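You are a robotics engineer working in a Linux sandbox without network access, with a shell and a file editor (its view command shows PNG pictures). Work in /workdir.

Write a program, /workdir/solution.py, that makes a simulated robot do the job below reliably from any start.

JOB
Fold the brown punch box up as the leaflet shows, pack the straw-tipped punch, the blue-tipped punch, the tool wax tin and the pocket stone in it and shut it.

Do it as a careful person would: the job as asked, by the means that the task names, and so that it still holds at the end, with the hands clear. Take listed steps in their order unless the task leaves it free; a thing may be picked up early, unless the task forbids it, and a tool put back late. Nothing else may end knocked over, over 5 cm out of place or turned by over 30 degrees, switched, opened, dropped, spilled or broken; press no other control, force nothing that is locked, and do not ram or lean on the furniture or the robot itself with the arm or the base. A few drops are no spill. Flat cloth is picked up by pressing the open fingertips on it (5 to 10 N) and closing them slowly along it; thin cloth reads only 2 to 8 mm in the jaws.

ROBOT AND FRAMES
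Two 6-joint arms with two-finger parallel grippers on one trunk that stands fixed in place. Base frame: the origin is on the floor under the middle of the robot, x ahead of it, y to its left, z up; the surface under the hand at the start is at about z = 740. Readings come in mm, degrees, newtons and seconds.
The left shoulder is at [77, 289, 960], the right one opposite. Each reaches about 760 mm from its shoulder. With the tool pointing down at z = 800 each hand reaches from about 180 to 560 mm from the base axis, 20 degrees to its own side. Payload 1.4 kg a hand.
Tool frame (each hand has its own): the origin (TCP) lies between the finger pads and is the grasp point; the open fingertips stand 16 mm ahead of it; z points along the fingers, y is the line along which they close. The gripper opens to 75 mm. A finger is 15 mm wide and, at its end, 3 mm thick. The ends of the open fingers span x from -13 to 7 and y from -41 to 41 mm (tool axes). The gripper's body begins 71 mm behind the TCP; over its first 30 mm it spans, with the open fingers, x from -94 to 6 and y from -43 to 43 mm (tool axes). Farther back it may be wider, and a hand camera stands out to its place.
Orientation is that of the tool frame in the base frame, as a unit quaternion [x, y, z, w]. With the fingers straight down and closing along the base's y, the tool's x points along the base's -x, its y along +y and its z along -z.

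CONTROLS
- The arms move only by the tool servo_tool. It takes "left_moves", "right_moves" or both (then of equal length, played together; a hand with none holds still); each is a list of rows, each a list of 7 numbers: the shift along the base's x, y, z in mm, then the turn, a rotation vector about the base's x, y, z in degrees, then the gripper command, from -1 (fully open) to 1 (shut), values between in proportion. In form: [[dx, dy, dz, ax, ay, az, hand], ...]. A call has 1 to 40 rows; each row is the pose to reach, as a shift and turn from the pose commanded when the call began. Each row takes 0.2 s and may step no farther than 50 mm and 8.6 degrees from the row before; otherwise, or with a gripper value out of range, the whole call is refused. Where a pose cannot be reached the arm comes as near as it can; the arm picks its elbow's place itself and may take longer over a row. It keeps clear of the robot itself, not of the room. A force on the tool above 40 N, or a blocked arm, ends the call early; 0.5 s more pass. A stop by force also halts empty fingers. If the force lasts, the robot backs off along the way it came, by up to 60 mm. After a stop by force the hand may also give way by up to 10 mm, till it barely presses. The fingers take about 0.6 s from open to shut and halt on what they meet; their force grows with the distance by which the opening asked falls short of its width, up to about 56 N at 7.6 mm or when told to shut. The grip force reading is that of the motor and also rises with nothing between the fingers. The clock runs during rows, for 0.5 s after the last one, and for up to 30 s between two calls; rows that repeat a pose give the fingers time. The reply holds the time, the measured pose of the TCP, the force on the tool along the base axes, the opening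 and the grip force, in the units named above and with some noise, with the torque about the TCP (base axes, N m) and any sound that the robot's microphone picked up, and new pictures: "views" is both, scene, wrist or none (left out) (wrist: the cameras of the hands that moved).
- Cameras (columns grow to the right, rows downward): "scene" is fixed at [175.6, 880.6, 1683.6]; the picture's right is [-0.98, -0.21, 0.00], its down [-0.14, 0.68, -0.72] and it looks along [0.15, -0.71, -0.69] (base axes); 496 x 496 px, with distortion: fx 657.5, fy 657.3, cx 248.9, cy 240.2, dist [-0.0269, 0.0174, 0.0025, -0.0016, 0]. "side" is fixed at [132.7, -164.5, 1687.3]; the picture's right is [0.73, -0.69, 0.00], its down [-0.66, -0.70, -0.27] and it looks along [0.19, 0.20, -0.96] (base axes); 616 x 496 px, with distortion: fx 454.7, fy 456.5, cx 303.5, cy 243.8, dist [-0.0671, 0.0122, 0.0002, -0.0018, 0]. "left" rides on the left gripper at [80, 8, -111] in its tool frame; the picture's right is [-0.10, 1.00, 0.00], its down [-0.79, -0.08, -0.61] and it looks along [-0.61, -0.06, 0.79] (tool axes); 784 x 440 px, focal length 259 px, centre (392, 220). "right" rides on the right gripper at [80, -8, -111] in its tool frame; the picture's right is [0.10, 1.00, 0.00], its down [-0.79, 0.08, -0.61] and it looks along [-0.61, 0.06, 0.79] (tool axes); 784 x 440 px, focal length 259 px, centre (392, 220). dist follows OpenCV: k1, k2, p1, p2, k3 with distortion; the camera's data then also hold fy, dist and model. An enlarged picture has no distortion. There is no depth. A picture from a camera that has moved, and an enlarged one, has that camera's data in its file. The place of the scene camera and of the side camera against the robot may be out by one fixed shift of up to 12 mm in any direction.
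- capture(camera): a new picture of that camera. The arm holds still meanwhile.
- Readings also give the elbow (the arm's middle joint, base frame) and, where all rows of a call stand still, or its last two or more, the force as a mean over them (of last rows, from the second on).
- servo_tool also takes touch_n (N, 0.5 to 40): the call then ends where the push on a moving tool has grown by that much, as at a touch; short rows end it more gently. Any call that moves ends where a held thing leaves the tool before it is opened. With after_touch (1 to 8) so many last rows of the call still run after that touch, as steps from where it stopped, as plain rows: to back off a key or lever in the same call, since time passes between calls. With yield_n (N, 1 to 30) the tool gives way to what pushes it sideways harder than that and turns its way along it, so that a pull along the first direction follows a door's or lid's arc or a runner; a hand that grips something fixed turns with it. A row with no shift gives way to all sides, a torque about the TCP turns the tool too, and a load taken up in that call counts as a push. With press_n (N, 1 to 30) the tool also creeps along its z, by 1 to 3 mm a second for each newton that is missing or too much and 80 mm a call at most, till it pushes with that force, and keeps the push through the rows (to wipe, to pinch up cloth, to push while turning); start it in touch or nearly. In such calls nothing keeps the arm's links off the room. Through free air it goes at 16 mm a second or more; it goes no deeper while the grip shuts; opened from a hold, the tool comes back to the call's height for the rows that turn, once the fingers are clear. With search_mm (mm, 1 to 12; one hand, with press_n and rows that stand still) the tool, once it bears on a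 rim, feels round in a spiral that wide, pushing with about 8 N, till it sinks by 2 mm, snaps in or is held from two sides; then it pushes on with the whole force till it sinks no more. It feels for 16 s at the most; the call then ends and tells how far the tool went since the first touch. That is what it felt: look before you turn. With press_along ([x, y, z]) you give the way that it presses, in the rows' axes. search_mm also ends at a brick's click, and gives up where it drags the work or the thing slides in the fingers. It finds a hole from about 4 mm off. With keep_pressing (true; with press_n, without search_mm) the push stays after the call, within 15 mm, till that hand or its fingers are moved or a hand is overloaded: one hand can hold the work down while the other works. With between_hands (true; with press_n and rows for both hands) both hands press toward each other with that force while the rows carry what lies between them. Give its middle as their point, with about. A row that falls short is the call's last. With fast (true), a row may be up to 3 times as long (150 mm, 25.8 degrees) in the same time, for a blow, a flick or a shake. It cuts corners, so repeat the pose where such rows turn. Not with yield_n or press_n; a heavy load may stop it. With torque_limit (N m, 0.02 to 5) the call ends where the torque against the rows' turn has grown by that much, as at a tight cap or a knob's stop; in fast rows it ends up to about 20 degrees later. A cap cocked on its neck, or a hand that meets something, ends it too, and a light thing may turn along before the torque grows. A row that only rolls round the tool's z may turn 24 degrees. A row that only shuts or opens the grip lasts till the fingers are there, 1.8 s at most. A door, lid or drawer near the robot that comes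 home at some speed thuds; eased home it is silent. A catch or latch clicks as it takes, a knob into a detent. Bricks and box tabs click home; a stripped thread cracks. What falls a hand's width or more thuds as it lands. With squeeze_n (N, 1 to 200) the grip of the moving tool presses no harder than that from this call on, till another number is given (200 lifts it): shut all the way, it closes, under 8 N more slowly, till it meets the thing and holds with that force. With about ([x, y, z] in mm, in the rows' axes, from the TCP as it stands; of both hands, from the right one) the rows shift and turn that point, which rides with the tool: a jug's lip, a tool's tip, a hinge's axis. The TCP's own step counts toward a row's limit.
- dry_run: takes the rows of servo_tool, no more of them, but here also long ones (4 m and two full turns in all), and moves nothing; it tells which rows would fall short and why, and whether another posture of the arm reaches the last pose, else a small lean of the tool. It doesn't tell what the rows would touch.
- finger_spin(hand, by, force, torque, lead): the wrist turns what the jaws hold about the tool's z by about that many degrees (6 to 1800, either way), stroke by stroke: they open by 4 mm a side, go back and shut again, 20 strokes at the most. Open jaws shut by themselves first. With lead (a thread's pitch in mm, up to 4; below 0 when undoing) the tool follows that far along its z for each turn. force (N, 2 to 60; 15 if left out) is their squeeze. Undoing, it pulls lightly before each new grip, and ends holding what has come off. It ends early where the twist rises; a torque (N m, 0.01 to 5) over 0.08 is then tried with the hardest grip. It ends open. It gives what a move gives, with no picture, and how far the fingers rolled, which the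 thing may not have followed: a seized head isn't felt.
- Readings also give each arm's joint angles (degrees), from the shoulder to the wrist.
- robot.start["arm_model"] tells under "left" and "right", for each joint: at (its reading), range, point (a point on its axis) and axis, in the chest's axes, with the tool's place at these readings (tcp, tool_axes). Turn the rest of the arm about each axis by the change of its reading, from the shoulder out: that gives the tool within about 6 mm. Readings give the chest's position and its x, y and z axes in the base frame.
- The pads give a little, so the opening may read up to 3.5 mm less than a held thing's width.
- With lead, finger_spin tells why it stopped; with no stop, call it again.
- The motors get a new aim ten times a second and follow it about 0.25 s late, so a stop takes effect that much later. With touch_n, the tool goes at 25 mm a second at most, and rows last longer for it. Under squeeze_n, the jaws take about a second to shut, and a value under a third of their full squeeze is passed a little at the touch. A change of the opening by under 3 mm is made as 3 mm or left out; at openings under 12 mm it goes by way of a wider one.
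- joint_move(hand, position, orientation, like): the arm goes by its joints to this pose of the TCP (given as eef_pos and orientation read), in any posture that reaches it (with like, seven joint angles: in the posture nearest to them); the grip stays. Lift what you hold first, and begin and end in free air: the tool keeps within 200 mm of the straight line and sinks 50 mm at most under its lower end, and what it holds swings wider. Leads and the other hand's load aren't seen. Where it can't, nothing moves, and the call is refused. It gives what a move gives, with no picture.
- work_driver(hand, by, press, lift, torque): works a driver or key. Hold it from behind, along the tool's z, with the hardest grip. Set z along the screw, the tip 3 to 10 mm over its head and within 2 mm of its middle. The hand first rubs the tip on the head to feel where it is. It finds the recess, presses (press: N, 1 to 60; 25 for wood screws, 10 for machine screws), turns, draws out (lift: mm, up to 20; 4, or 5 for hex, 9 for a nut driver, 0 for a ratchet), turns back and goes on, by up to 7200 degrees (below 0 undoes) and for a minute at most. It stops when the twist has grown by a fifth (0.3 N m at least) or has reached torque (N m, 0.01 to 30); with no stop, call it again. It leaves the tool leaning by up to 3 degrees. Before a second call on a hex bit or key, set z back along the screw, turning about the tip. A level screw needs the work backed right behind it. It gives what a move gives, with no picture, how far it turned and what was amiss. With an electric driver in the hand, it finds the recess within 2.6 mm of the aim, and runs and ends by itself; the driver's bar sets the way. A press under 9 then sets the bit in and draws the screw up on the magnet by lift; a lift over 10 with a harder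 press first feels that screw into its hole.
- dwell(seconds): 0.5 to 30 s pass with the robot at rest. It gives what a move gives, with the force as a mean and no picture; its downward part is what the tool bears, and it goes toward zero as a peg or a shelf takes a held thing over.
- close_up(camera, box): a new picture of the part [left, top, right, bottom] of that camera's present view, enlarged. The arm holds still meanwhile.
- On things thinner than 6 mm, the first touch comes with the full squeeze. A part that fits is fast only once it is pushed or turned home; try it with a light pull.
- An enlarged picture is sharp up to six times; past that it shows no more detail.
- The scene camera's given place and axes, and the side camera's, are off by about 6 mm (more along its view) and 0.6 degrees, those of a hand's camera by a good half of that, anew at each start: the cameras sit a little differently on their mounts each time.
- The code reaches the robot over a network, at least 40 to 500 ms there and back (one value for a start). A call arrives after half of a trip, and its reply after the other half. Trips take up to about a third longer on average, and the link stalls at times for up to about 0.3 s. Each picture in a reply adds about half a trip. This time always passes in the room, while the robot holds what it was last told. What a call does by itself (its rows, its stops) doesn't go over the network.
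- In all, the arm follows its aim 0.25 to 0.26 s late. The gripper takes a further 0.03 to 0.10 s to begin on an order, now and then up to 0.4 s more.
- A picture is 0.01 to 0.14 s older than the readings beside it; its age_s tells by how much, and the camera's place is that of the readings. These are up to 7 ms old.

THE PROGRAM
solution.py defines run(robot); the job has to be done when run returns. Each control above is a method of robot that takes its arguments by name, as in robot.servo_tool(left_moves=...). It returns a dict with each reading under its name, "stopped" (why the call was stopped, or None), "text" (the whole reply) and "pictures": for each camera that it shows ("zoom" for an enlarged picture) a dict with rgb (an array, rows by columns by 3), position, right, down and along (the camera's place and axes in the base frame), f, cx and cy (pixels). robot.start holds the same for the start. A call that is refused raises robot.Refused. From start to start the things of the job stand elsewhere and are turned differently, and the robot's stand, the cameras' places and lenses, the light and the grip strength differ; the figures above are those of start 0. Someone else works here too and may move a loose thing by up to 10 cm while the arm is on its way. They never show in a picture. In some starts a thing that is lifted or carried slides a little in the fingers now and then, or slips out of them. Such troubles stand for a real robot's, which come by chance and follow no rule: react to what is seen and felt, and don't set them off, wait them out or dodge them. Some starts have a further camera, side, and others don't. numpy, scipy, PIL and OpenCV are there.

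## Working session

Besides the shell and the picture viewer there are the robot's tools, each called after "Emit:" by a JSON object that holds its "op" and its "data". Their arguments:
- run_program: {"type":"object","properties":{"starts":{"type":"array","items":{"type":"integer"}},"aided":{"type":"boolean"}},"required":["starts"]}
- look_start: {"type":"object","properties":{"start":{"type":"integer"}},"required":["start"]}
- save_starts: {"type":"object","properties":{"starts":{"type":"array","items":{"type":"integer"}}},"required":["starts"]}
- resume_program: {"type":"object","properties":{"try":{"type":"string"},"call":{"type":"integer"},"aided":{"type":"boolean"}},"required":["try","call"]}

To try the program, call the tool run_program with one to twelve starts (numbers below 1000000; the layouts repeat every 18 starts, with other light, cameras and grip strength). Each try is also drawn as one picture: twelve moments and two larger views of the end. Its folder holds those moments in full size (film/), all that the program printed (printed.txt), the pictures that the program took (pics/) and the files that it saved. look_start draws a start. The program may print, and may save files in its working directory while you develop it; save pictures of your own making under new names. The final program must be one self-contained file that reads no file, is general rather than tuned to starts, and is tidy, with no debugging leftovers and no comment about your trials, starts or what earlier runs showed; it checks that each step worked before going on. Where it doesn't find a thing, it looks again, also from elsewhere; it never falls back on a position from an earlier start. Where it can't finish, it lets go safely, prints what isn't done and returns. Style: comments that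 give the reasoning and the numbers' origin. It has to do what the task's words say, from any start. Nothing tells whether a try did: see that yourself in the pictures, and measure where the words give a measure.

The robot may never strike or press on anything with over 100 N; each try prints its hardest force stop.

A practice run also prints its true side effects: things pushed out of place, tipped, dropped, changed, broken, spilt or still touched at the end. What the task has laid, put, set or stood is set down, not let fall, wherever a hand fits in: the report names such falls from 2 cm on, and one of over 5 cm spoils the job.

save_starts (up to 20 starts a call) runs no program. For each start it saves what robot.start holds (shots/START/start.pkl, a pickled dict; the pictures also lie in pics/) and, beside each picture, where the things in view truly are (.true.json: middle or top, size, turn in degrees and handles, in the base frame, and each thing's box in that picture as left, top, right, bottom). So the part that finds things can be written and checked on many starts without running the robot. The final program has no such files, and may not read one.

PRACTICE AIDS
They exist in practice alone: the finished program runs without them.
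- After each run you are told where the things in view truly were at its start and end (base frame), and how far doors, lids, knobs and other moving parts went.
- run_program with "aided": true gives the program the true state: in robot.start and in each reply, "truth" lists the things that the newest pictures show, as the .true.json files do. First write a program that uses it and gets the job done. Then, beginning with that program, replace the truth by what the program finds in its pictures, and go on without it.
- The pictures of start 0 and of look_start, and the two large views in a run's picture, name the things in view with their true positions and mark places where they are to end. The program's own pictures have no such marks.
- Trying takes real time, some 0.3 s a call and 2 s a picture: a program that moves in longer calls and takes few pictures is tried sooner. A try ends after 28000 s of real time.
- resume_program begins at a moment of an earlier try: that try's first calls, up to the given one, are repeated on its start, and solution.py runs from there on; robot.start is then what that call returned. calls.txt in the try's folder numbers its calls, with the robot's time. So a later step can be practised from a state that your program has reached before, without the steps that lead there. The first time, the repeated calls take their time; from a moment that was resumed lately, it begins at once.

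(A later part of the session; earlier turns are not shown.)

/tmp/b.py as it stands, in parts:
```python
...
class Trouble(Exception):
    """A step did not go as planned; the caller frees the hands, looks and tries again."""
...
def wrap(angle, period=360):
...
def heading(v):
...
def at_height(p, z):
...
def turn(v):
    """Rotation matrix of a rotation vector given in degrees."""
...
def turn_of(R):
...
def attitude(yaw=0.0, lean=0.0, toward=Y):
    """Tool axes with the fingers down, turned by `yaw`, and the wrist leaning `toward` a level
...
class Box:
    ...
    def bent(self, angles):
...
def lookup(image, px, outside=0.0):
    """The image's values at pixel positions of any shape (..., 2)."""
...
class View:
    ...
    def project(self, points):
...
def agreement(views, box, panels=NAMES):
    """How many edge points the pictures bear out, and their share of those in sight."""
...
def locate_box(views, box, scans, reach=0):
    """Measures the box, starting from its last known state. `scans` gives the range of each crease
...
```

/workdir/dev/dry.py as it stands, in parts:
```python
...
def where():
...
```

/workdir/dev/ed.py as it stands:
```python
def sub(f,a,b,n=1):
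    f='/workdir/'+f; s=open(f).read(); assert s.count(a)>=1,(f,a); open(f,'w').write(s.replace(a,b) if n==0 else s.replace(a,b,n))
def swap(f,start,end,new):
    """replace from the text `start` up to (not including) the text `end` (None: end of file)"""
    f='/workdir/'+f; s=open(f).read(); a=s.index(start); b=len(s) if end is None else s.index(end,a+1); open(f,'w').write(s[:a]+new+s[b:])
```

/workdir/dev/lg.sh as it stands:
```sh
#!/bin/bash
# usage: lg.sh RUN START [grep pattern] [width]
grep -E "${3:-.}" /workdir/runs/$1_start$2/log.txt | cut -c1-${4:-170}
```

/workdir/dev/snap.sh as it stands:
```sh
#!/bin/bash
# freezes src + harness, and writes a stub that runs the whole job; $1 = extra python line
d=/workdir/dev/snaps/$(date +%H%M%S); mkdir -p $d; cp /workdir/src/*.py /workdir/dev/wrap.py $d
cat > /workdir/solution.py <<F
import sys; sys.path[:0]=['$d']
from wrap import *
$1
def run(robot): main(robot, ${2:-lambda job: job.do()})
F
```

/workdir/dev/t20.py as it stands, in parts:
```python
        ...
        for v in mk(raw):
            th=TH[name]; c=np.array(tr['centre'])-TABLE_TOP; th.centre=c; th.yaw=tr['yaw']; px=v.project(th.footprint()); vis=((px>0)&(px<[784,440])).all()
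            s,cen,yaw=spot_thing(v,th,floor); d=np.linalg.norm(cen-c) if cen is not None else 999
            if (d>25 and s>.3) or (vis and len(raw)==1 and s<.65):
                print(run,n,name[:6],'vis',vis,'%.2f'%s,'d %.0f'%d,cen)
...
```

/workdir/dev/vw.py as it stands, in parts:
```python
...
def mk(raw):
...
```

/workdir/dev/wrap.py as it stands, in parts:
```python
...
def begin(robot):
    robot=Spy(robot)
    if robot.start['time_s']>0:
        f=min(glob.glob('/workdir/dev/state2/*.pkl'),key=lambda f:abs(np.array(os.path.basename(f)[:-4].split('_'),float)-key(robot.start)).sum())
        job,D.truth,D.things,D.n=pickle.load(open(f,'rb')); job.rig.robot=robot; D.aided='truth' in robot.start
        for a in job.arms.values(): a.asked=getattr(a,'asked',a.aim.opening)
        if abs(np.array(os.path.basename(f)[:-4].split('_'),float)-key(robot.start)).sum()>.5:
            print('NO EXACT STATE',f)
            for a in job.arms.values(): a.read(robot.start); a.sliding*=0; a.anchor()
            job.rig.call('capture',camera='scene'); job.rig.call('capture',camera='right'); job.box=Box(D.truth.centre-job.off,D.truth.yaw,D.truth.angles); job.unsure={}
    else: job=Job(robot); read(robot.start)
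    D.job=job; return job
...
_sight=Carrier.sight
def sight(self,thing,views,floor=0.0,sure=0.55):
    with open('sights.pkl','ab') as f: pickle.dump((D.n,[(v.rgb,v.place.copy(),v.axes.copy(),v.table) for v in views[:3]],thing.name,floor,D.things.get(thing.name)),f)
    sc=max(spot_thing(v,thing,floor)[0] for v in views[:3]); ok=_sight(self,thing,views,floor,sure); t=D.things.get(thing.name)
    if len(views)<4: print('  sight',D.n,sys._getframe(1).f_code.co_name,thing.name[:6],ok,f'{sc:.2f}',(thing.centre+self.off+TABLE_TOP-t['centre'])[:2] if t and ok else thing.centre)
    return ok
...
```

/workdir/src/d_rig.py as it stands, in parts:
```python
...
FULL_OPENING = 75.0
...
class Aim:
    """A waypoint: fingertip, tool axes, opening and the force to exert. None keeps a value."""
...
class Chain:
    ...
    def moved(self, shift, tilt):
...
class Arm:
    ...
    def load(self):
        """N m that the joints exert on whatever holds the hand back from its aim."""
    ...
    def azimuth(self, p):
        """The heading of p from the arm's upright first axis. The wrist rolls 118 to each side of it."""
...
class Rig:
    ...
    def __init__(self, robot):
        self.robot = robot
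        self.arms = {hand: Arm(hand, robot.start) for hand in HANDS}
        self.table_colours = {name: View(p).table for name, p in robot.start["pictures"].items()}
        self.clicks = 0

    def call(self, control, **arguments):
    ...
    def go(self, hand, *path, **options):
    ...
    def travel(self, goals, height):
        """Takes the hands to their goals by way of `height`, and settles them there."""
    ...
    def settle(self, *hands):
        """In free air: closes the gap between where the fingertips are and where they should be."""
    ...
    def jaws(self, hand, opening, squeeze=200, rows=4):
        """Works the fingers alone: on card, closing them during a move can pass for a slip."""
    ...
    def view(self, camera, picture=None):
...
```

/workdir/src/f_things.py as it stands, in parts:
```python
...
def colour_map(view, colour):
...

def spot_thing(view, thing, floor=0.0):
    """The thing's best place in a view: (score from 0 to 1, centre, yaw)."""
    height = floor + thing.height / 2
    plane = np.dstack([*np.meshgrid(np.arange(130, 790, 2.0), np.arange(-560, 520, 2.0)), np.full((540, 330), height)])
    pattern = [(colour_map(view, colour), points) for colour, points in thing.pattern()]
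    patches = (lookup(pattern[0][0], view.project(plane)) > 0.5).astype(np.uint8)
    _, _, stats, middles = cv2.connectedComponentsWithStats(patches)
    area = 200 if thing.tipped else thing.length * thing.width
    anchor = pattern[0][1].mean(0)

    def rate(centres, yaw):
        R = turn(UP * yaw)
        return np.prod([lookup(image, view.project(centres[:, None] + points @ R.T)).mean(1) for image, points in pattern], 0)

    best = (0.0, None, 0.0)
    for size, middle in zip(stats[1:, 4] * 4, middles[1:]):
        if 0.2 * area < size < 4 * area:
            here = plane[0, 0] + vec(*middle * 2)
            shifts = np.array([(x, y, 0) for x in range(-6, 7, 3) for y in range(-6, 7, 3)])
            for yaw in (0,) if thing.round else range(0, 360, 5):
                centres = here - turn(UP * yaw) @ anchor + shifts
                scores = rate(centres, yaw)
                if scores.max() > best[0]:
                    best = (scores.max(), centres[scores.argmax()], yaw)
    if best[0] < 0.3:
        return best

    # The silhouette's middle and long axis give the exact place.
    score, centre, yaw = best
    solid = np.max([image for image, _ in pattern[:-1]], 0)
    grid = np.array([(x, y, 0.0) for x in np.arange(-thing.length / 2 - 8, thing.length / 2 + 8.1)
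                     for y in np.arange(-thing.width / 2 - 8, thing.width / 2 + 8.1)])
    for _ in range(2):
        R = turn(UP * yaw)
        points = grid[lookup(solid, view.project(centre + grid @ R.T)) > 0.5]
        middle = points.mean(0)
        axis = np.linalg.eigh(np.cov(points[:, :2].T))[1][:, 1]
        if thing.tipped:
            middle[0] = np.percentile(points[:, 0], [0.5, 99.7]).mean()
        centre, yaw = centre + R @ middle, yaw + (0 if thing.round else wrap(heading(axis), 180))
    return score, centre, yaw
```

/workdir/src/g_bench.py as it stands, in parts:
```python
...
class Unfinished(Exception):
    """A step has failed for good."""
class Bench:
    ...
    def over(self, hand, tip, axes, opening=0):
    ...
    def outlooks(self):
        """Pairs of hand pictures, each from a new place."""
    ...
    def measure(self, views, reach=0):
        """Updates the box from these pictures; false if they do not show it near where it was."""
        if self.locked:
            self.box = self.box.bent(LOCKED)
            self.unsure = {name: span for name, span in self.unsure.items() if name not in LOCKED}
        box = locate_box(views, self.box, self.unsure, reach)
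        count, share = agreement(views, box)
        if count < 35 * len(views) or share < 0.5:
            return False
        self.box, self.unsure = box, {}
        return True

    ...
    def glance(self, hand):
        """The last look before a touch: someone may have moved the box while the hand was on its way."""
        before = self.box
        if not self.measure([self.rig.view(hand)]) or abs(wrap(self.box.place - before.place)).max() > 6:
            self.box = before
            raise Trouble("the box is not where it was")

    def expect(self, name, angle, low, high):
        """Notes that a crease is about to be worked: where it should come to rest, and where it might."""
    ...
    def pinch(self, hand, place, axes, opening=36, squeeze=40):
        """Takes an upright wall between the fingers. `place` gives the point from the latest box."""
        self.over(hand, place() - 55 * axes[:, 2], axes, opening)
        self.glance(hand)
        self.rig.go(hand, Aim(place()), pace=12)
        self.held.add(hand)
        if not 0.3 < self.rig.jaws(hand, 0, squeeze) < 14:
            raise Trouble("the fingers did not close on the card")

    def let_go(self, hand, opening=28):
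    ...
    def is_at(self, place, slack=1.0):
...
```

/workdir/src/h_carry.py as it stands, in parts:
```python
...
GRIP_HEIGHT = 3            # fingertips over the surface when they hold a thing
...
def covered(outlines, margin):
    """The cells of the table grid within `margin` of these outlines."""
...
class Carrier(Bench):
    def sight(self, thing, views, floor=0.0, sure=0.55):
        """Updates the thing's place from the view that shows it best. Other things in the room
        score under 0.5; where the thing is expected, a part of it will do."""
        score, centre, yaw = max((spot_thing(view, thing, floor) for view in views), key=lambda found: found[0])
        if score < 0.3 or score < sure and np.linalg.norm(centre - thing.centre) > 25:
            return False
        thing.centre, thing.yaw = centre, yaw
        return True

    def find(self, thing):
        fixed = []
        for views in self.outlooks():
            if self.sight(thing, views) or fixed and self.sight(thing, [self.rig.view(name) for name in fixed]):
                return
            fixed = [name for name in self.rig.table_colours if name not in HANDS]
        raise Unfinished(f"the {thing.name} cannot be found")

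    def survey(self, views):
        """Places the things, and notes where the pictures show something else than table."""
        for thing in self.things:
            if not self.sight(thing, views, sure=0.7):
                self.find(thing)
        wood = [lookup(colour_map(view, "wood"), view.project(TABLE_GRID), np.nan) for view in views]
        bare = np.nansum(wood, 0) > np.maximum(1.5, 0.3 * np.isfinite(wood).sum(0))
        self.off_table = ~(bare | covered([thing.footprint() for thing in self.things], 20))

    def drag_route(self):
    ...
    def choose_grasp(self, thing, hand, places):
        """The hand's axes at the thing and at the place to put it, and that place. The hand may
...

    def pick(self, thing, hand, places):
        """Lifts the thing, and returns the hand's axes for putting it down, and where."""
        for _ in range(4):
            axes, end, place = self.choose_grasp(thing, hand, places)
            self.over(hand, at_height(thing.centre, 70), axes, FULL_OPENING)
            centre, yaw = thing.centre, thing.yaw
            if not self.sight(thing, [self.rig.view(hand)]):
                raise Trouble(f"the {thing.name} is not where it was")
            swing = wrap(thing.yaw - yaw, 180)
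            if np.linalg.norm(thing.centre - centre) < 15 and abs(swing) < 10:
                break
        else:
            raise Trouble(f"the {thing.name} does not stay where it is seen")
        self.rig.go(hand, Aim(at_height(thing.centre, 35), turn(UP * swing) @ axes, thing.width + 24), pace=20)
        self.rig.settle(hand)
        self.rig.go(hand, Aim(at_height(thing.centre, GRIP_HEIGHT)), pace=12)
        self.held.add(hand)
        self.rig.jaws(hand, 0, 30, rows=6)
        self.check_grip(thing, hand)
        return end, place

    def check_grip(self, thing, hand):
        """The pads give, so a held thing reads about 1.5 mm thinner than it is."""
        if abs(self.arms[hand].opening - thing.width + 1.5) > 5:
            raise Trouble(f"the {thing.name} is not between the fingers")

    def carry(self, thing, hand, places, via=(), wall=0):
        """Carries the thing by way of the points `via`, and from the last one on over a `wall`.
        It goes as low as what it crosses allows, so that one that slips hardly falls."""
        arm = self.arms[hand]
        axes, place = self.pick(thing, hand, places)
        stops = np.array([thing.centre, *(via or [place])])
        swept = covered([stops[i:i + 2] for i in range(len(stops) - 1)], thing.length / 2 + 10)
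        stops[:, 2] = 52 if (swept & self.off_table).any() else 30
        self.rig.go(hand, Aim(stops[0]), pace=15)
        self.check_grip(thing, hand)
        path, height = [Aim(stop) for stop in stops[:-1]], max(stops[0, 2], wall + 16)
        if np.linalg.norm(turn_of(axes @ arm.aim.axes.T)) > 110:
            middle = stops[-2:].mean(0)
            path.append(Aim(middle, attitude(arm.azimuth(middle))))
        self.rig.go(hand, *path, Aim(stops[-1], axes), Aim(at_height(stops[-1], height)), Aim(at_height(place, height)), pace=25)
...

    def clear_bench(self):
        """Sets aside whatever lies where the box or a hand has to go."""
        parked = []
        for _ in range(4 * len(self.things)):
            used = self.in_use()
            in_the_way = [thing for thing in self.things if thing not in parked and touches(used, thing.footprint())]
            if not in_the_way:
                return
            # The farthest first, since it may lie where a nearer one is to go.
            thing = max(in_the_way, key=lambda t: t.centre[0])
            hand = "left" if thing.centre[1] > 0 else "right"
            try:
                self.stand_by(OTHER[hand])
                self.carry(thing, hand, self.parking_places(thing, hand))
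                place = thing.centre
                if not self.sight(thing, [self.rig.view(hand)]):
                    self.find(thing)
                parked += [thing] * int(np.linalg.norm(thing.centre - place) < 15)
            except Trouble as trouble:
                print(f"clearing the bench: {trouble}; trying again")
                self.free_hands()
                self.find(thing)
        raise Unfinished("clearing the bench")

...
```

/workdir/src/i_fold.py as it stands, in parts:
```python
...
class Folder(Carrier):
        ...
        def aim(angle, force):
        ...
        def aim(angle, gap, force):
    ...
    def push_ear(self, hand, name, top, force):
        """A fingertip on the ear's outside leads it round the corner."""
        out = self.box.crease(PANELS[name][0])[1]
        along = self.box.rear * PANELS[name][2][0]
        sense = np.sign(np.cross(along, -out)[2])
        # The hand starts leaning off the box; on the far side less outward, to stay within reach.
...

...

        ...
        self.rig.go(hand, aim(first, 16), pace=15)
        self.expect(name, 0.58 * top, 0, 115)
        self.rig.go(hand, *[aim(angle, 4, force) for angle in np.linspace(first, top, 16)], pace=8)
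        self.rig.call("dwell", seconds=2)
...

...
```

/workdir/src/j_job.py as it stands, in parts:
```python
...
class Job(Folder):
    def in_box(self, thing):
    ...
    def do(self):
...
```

View /workdir/dev/m1.png

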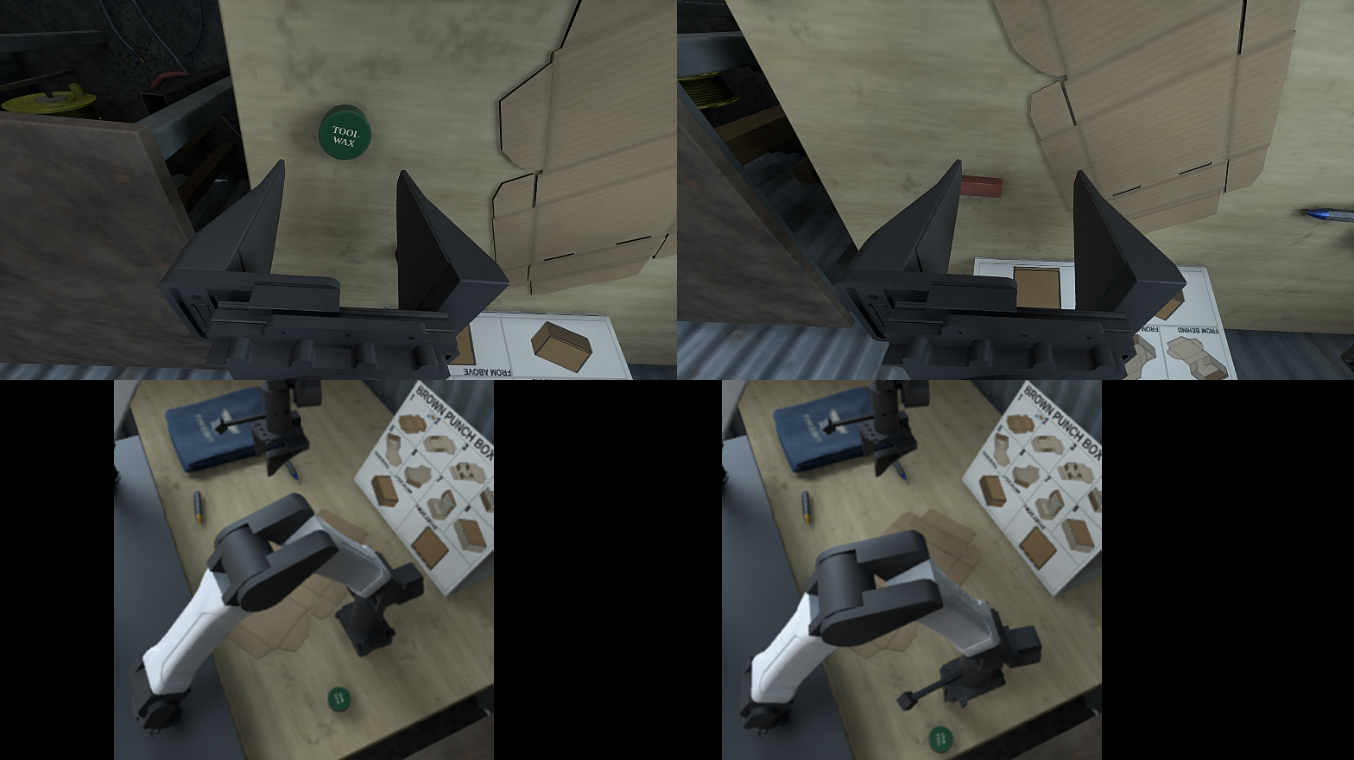

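```bash
cd /workdir; python3 - <<'F'
import sys; sys.path.insert(0,'dev')
from ed import *
swap('src/f_things.py','def spot_thing','    # The silhouette','''def spot_thing(view, thing, floor=0.0):
    """The thing's best place in a view: (merit, centre, yaw). The merit is the match, from 0 to 1,
    less what is asked of it. Other things in the room match by under 0.6; the nearer to the
    thing's last known place, the less will do."""
    height = floor + thing.height / 2
    plane = np.dstack([*np.meshgrid(np.arange(130, 790, 2.0), np.arange(-560, 520, 2.0)), np.full((540, 330), height)])
    pattern = [(colour_map(view, colour), points) for colour, points in thing.pattern()]
    patches = (lookup(pattern[0][0], view.project(plane)) > 0.5).astype(np.uint8)
    _, _, stats, middles = cv2.connectedComponentsWithStats(patches)
    area = 200 if thing.tipped else thing.length * thing.width
    anchor = pattern[0][1].mean(0)
    guesses = [(plane[0, 0] + vec(*middle * 2) - turn(UP * yaw) @ anchor, yaw, 0)
               for size, middle in zip(stats[1:, 4] * 4, middles[1:]) if 0.2 * area < size < 4 * area
               for yaw in ((0,) if thing.round else range(0, 360, 5))]
    # A punch that lies as expected need not show its tip, which its own shank may hide.
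    guesses += [(at_height(thing.centre, height), thing.yaw + swing, 0.55 * thing.tipped) for swing in (-8, -4, 0, 4, 8)]
    shifts = np.array([(x, y, 0) for x in range(-6, 7, 3) for y in range(-6, 7, 3)])
    best = (0.0, None, 0.0)
    for guess, yaw, granted in guesses:
        centres, R = guess + shifts, turn(UP * yaw)
        own, *rest = (lookup(image, view.project(centres[:, None] + points @ R.T)).mean(1) for image, points in pattern)
        merits = np.maximum(own, granted) * np.prod(rest, 0)
        merits -= np.interp(np.linalg.norm(guess - thing.centre), [20, 40, 120, 200], [0.3, 0.45, 0.5, 0.68])
        if merits.max() > best[0]:
            best = (merits.max(), centres[merits.argmax()], yaw)
    if best[1] is None:
        return best

''')
sub('src/f_things.py','score, centre, yaw = best','merit, centre, yaw = best')
sub('src/f_things.py','return score, centre, yaw','return merit, centre, yaw')
swap('src/h_carry.py','    def sight','    def survey','''    def sight(self, thing, views, floor=0.0):
        """Updates the thing's place from the view that shows it best, if any does."""
        merit, centre, yaw = max((spot_thing(view, thing, floor) for view in views), key=lambda found: found[0])
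        if merit > 0:
            thing.centre, thing.yaw = centre, yaw
        return merit > 0

    def find(self, thing):
        for views in self.outlooks():
            if self.sight(thing, views) or self.sight(thing, [self.rig.view(name) for name in self.rig.fixed_cameras]):
                return
        raise Unfinished(f"the {thing.name} cannot be found")

''')
sub('src/h_carry.py','self.sight(thing, views, sure=0.7)','self.sight(thing, views)')
sub('src/d_rig.py','''        self.clicks = 0
''','''        self.fixed_cameras = [name for name in self.table_colours if name not in HANDS]
        self.clicks = 0
''')
swap('src/h_carry.py','    def pick','    def clear_bench','''    def pick(self, thing, hand, places):
        """Grips the thing, and returns the hand's axes for putting it down, and where. It looks
        twice on the way down, and begins again if the thing has been moved."""
        def stays():
            centre, yaw = thing.centre, thing.yaw
            if not self.sight(thing, [self.rig.view(hand)]):
                raise Trouble(f"the {thing.name} is not where it was")
            return np.linalg.norm(thing.centre - centre) < 15 and abs(wrap(thing.yaw - yaw, 180)) < 10

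        for _ in range(4):
            axes, end, place = self.choose_grasp(thing, hand, places)
            self.over(hand, at_height(thing.centre, 70), axes, FULL_OPENING)
            yaw = thing.yaw
            if stays():
                centre, axes = thing.centre, turn(UP * wrap(thing.yaw - yaw, 180)) @ axes
                self.rig.go(hand, Aim(at_height(centre, 28), axes, thing.width + 24), pace=20)
                self.rig.settle(hand)
                if stays():
                    self.rig.go(hand, Aim(at_height((centre + thing.centre) / 2, GRIP_HEIGHT)), pace=12)
                    self.held.add(hand)
                    self.rig.jaws(hand, 0, 30, rows=6)
                    return end, place
        raise Trouble(f"the {thing.name} does not stay where it is seen")

    def holds(self, thing, hand):
        """The pads give, so a held thing reads about 1.5 mm thinner than it is."""
        return abs(self.arms[hand].opening - thing.width + 1.5) < 5

    def set_down(self, thing, hand, place):
        self.rig.go(hand, Aim(place + 12 * UP), pace=15)
        self.rig.go(hand, Aim(place + (GRIP_HEIGHT - 1) * UP), pace=6, hold=2)
        self.let_go(hand, thing.width + 9)
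        thing.centre = place + thing.height / 2 * UP
        thing.yaw += wrap(heading(self.arms[hand].aim.axes[:, 1]) - 90 - thing.yaw, 180)

    def carry(self, thing, hand, places, via=(), wall=0):
        """Carries the thing by way of the points `via`, and from the last one on over a `wall`.
        It goes as low as what it crosses allows, so that one that slips hardly falls."""
        def bring(*path, pace=25):
            self.rig.go(hand, *path, pace=pace)
            if not self.holds(thing, hand):
                raise Trouble(f"the {thing.name} is not between the fingers")
            thing.centre = at_height(arm.tip, thing.height / 2)

        arm = self.arms[hand]
        axes, place = self.pick(thing, hand, places)
        stops, first_axes = np.array([thing.centre, *(via or [place])]), arm.aim.axes
        swept = covered([stops[i:i + 2] for i in range(len(stops) - 1)], thing.length / 2 + 10)
        stops[:, 2] = 52 if (swept & self.off_table).any() else 30
        path, height = [Aim(stop) for stop in stops[:-1]], max(stops[0, 2], wall + 16)
        if np.linalg.norm(turn_of(axes @ first_axes.T)) > 110:
            middle = stops[-2:].mean(0)
            path.append(Aim(middle, attitude(arm.azimuth(middle))))
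        try:
            bring(Aim(stops[0]), pace=15)
            bring(*path, Aim(stops[-1], axes))
            bring(Aim(at_height(stops[-1], height)), Aim(at_height(place, height)))
            self.rig.settle(hand)
            if wall:
                self.glance(hand)
        except Trouble:
            if self.holds(thing, hand):
                self.rig.travel({hand: Aim(stops[0], first_axes)}, height)
                self.set_down(thing, hand, at_height(stops[0], 0))
            raise
        thing.yaw += heading(axes[:, 1]) - heading(first_axes[:, 1])
        self.set_down(thing, hand, place)

''')
sub('src/h_carry.py','''        thing.yaw += wrap(heading(self.arms[hand].aim.axes[:, 1]) - 90 - thing.yaw, 180)
''','')
sub('src/g_bench.py','abs(wrap(self.box.place - before.place)).max() > 6:','not self.is_at(before.place, 1.3):')
sub('src/g_bench.py','self.rig.go(hand, Aim(place()), pace=12)','self.rig.go(hand, Aim(place() - 40 * axes[:, 2]), Aim(place()), pace=12)')
sub('src/j_job.py','''        self.find(thing)
        if self.in_box(thing):
            thing.packed = True
            return
''','''        if attempt:
            self.find(thing)
        if self.in_box(thing):
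            thing.packed = True
            return
''')
sub('src/i_fold.py','''        self.expect(name, 0.58 * top, 0, 115)
''','''        self.expect(PANELS[name][0], 88, 70, 100)
        self.expect(name, 0.58 * top, 0, 115)
''')
sub('dev/wrap.py','def sight(self,thing,views,floor=0.0,sure=0.55):','def sight(self,thing,views,floor=0.0):')
sub('dev/wrap.py','ok=_sight(self,thing,views,floor,sure)','ok=_sight(self,thing,views,floor)')
sub('dev/wrap.py',"        for a in job.arms.values(): a.asked","        job.rig.fixed_cameras=[n for n in job.rig.table_colours if n not in HANDS]\n        for a in job.arms.values(): a.asked")
sub('dev/t20.py',"th.centre=c; th.yaw=tr['yaw'];","th.centre=c+vec(-3,2); th.yaw=tr['yaw']+2;")
sub('dev/t20.py',"(d>25 and s>.3) or (vis and len(raw)==1 and s<.65)","(d>12 and s>0) or (vis and len(raw)==1 and s<.2)")
F
export OMP_NUM_THREADS=1; cd dev; python3 t20.py 073
cat > t21.py <<'F'
from vw import *
from multiprocessing import Pool
R=[r for r in load('073') if any('ear' in k and r[4].angles[k]>50 for k in r[3])]
def one(k):
    n,raw,before,unsure,tr,who=R[k]; out=[]
    for new in (0,1):
        sc={}; b0=before
        for m,r in unsure.items():
            if new: sc[PANELS[m][0]]=(70,100); b0=b0.bent({PANELS[m][0]:88})
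            sc[m]=r
        V=mk(raw); b=locate_box(V,b0,sc); out.append(([b.angles[PANELS[m][0]]-tr.angles[PANELS[m][0]] for m in unsure][0],[b.angles[m]-tr.angles[m] for m in unsure][0],agreement(V,b)[1]))
    return len(raw),list(unsure)[0],out
with Pool(2) as p: O=p.map(one,range(len(R)))
for key in sorted({(o[0],o[1]) for o in O}):
    a=np.array([o[2] for o in O if (o[0],o[1])==key]); print(key,len(a),'old',a[:,0].mean(0)*[1,1,100],abs(a[:,0,:2]).max(0),'new',a[:,1].mean(0)*[1,1,100],abs(a[:,1,:2]).max(0))
F
python3 t21.py
```

```text
073_start0 73 straw- vis True 0.20 d 5 [515.4 275.    9.5]
073_start1 37 blue-t vis True 0.64 d 13 [452.7 232.3   8.5]
073_start1 50 blue-t vis True 0.62 d 14 [512.3 265.9   8.5]
073_start10 57 blue-t vis True 0.30 d 15 [525.9 271.7   8.5]
073_start10 537 blue-t vis True 0.21 d 13 [528.  269.5   8.5]
073_start11 39 pocket vis True 0.70 d 14 [ 609.4 -160.     8. ]
073_start11 69 tool w vis True 0.70 d 12 [ 531.8 -284.7    9. ]
073_start11 578 tool w vis True 0.70 d 13 [ 533.1 -284.5    9. ]
073_start4 457 straw- vis True 0.35 d 13 [383.3 338.7   9.5]
073_start4 496 blue-t vis True 0.66 d 13 [334.  388.6   8.5]
073_start4 547 pocket vis True 0.50 d 15 [ 515.3 -246.8    8. ]
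073_start5 52 blue-t vis True 0.66 d 15 [530.2 245.7   8.5]
073_start5 75 straw- vis True 0.66 d 13 [399.5  90.1   9.5]
073_start6 602 blue-t vis True 0.51 d 12 [398.8 -46.1  11.5]
073_start6 642 pocket vis False 0.06 d 22 [ 340.5 -300.3    8. ]
073_start7 524 pocket vis True 0.45 d 14 [ 661.  -199.7    8. ]
073_start9 628 straw- vis True 0.65 d 14 [527.3 257.6   9.5]
073_start9 654 blue-t vis False 0.01 d 24 [357.6 338.6   8.5]
073_start9 673 blue-t vis True 0.63 d 14 [395.2 -50.5  11.5]
(1144, 1530, 3)
(1, 'right back ear') 9 old [ 0.9  7.8 90.3] [ 2.7 15.1] new [-0.2 13.4 88.7] [ 1.5 17.9]
(1, 'right front ear') 9 old [ 1.  1. 81.] [ 2.  11.9] new [ 0.7  0.2 80.6] [1.5 8.1]
(2, 'left back ear') 9 old [ 7.6  3.4 76.3] [10.2  5.5] new [-0.8 -1.3 90.1] [1.  1.8]
(2, 'left front ear') 9 old [ 1.4 -0.9 85.8] [8.3 9.6] new [-0.8  0.1 90.2] [1.  0.5]
```

```bash
cd /workdir; dev/lg.sh 073 0 . 220 | tail -8; dev/lg.sh 073 3 '!!' 220;  dev/lg.sh 073 4 '!!' 220; ls runs/073_start0/film
```

```text
  579 persist/look ok n511 0.77 d[-5.9 -2.4 -0.1] 
MARK shutting the lid #0 call 580 t 1003.5
MARK moving the box #0 call 581 t 1004.6
  587 pinch/glance ok n169 0.67 d[-4.2 -1.5 -0.5] 
  598 persist/look ok n574 0.77 d[-5.6 -2.2 -0.3] 
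  625 persist/look ok n662 0.84 d[-6.8 -3.4  0.2] bw=87+1 l=96-9 f=84-14 CHEAT
FINISHED
END 625 [391. -49.  89.] fw=89 wt=82 iw=97 bw=87 l=96 f=84 ls=90 lfe=90 lbe=89 lw=88 rs=90 rfe=90 rbe=89 rw=88 cpu 57 real 1139
  !! 312 servo_tool ['heard: click, click'] None
  !! 314 servo_tool ['heard: click, click'] None
00_0s.png
01_55s.png
02_97s.png
03_140s.png
04_199s.png
05_279s.png
06_346s.png
07_484s.png
08_667s.png
09_825s.png
10_928s.png
11_1081s.png
```

View /workdir/runs/073_start0/film.png

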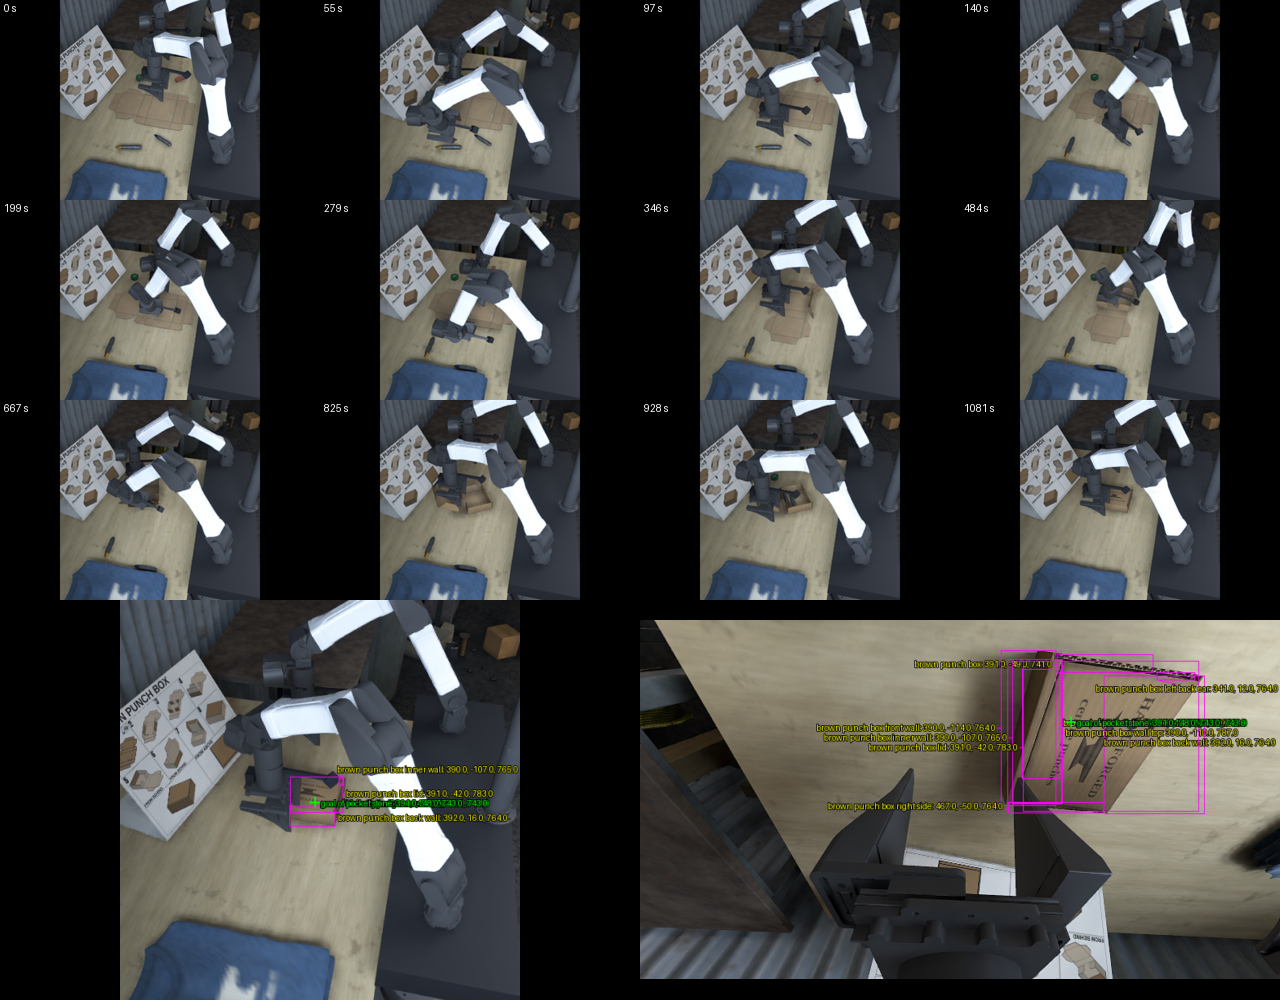

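```bash
cd /workdir; python3 - <<'F'
import sys; sys.path.insert(0,'dev')
from ed import *
sub('src/g_bench.py','''        self.box, self.unsure = box, {}
''','''        # One picture leaves some doubt about the creases, which the next pair of them settles.
        self.box, self.unsure = box, self.unsure if len(views) == 1 else {}
''')
F
dev/snap.sh 'D.cheat=False'; cat solution.py
```

```text
import sys; sys.path[:0]=['/workdir/dev/snaps/135703']
from wrap import *
D.cheat=False
def run(robot): main(robot, lambda job: job.do())
```

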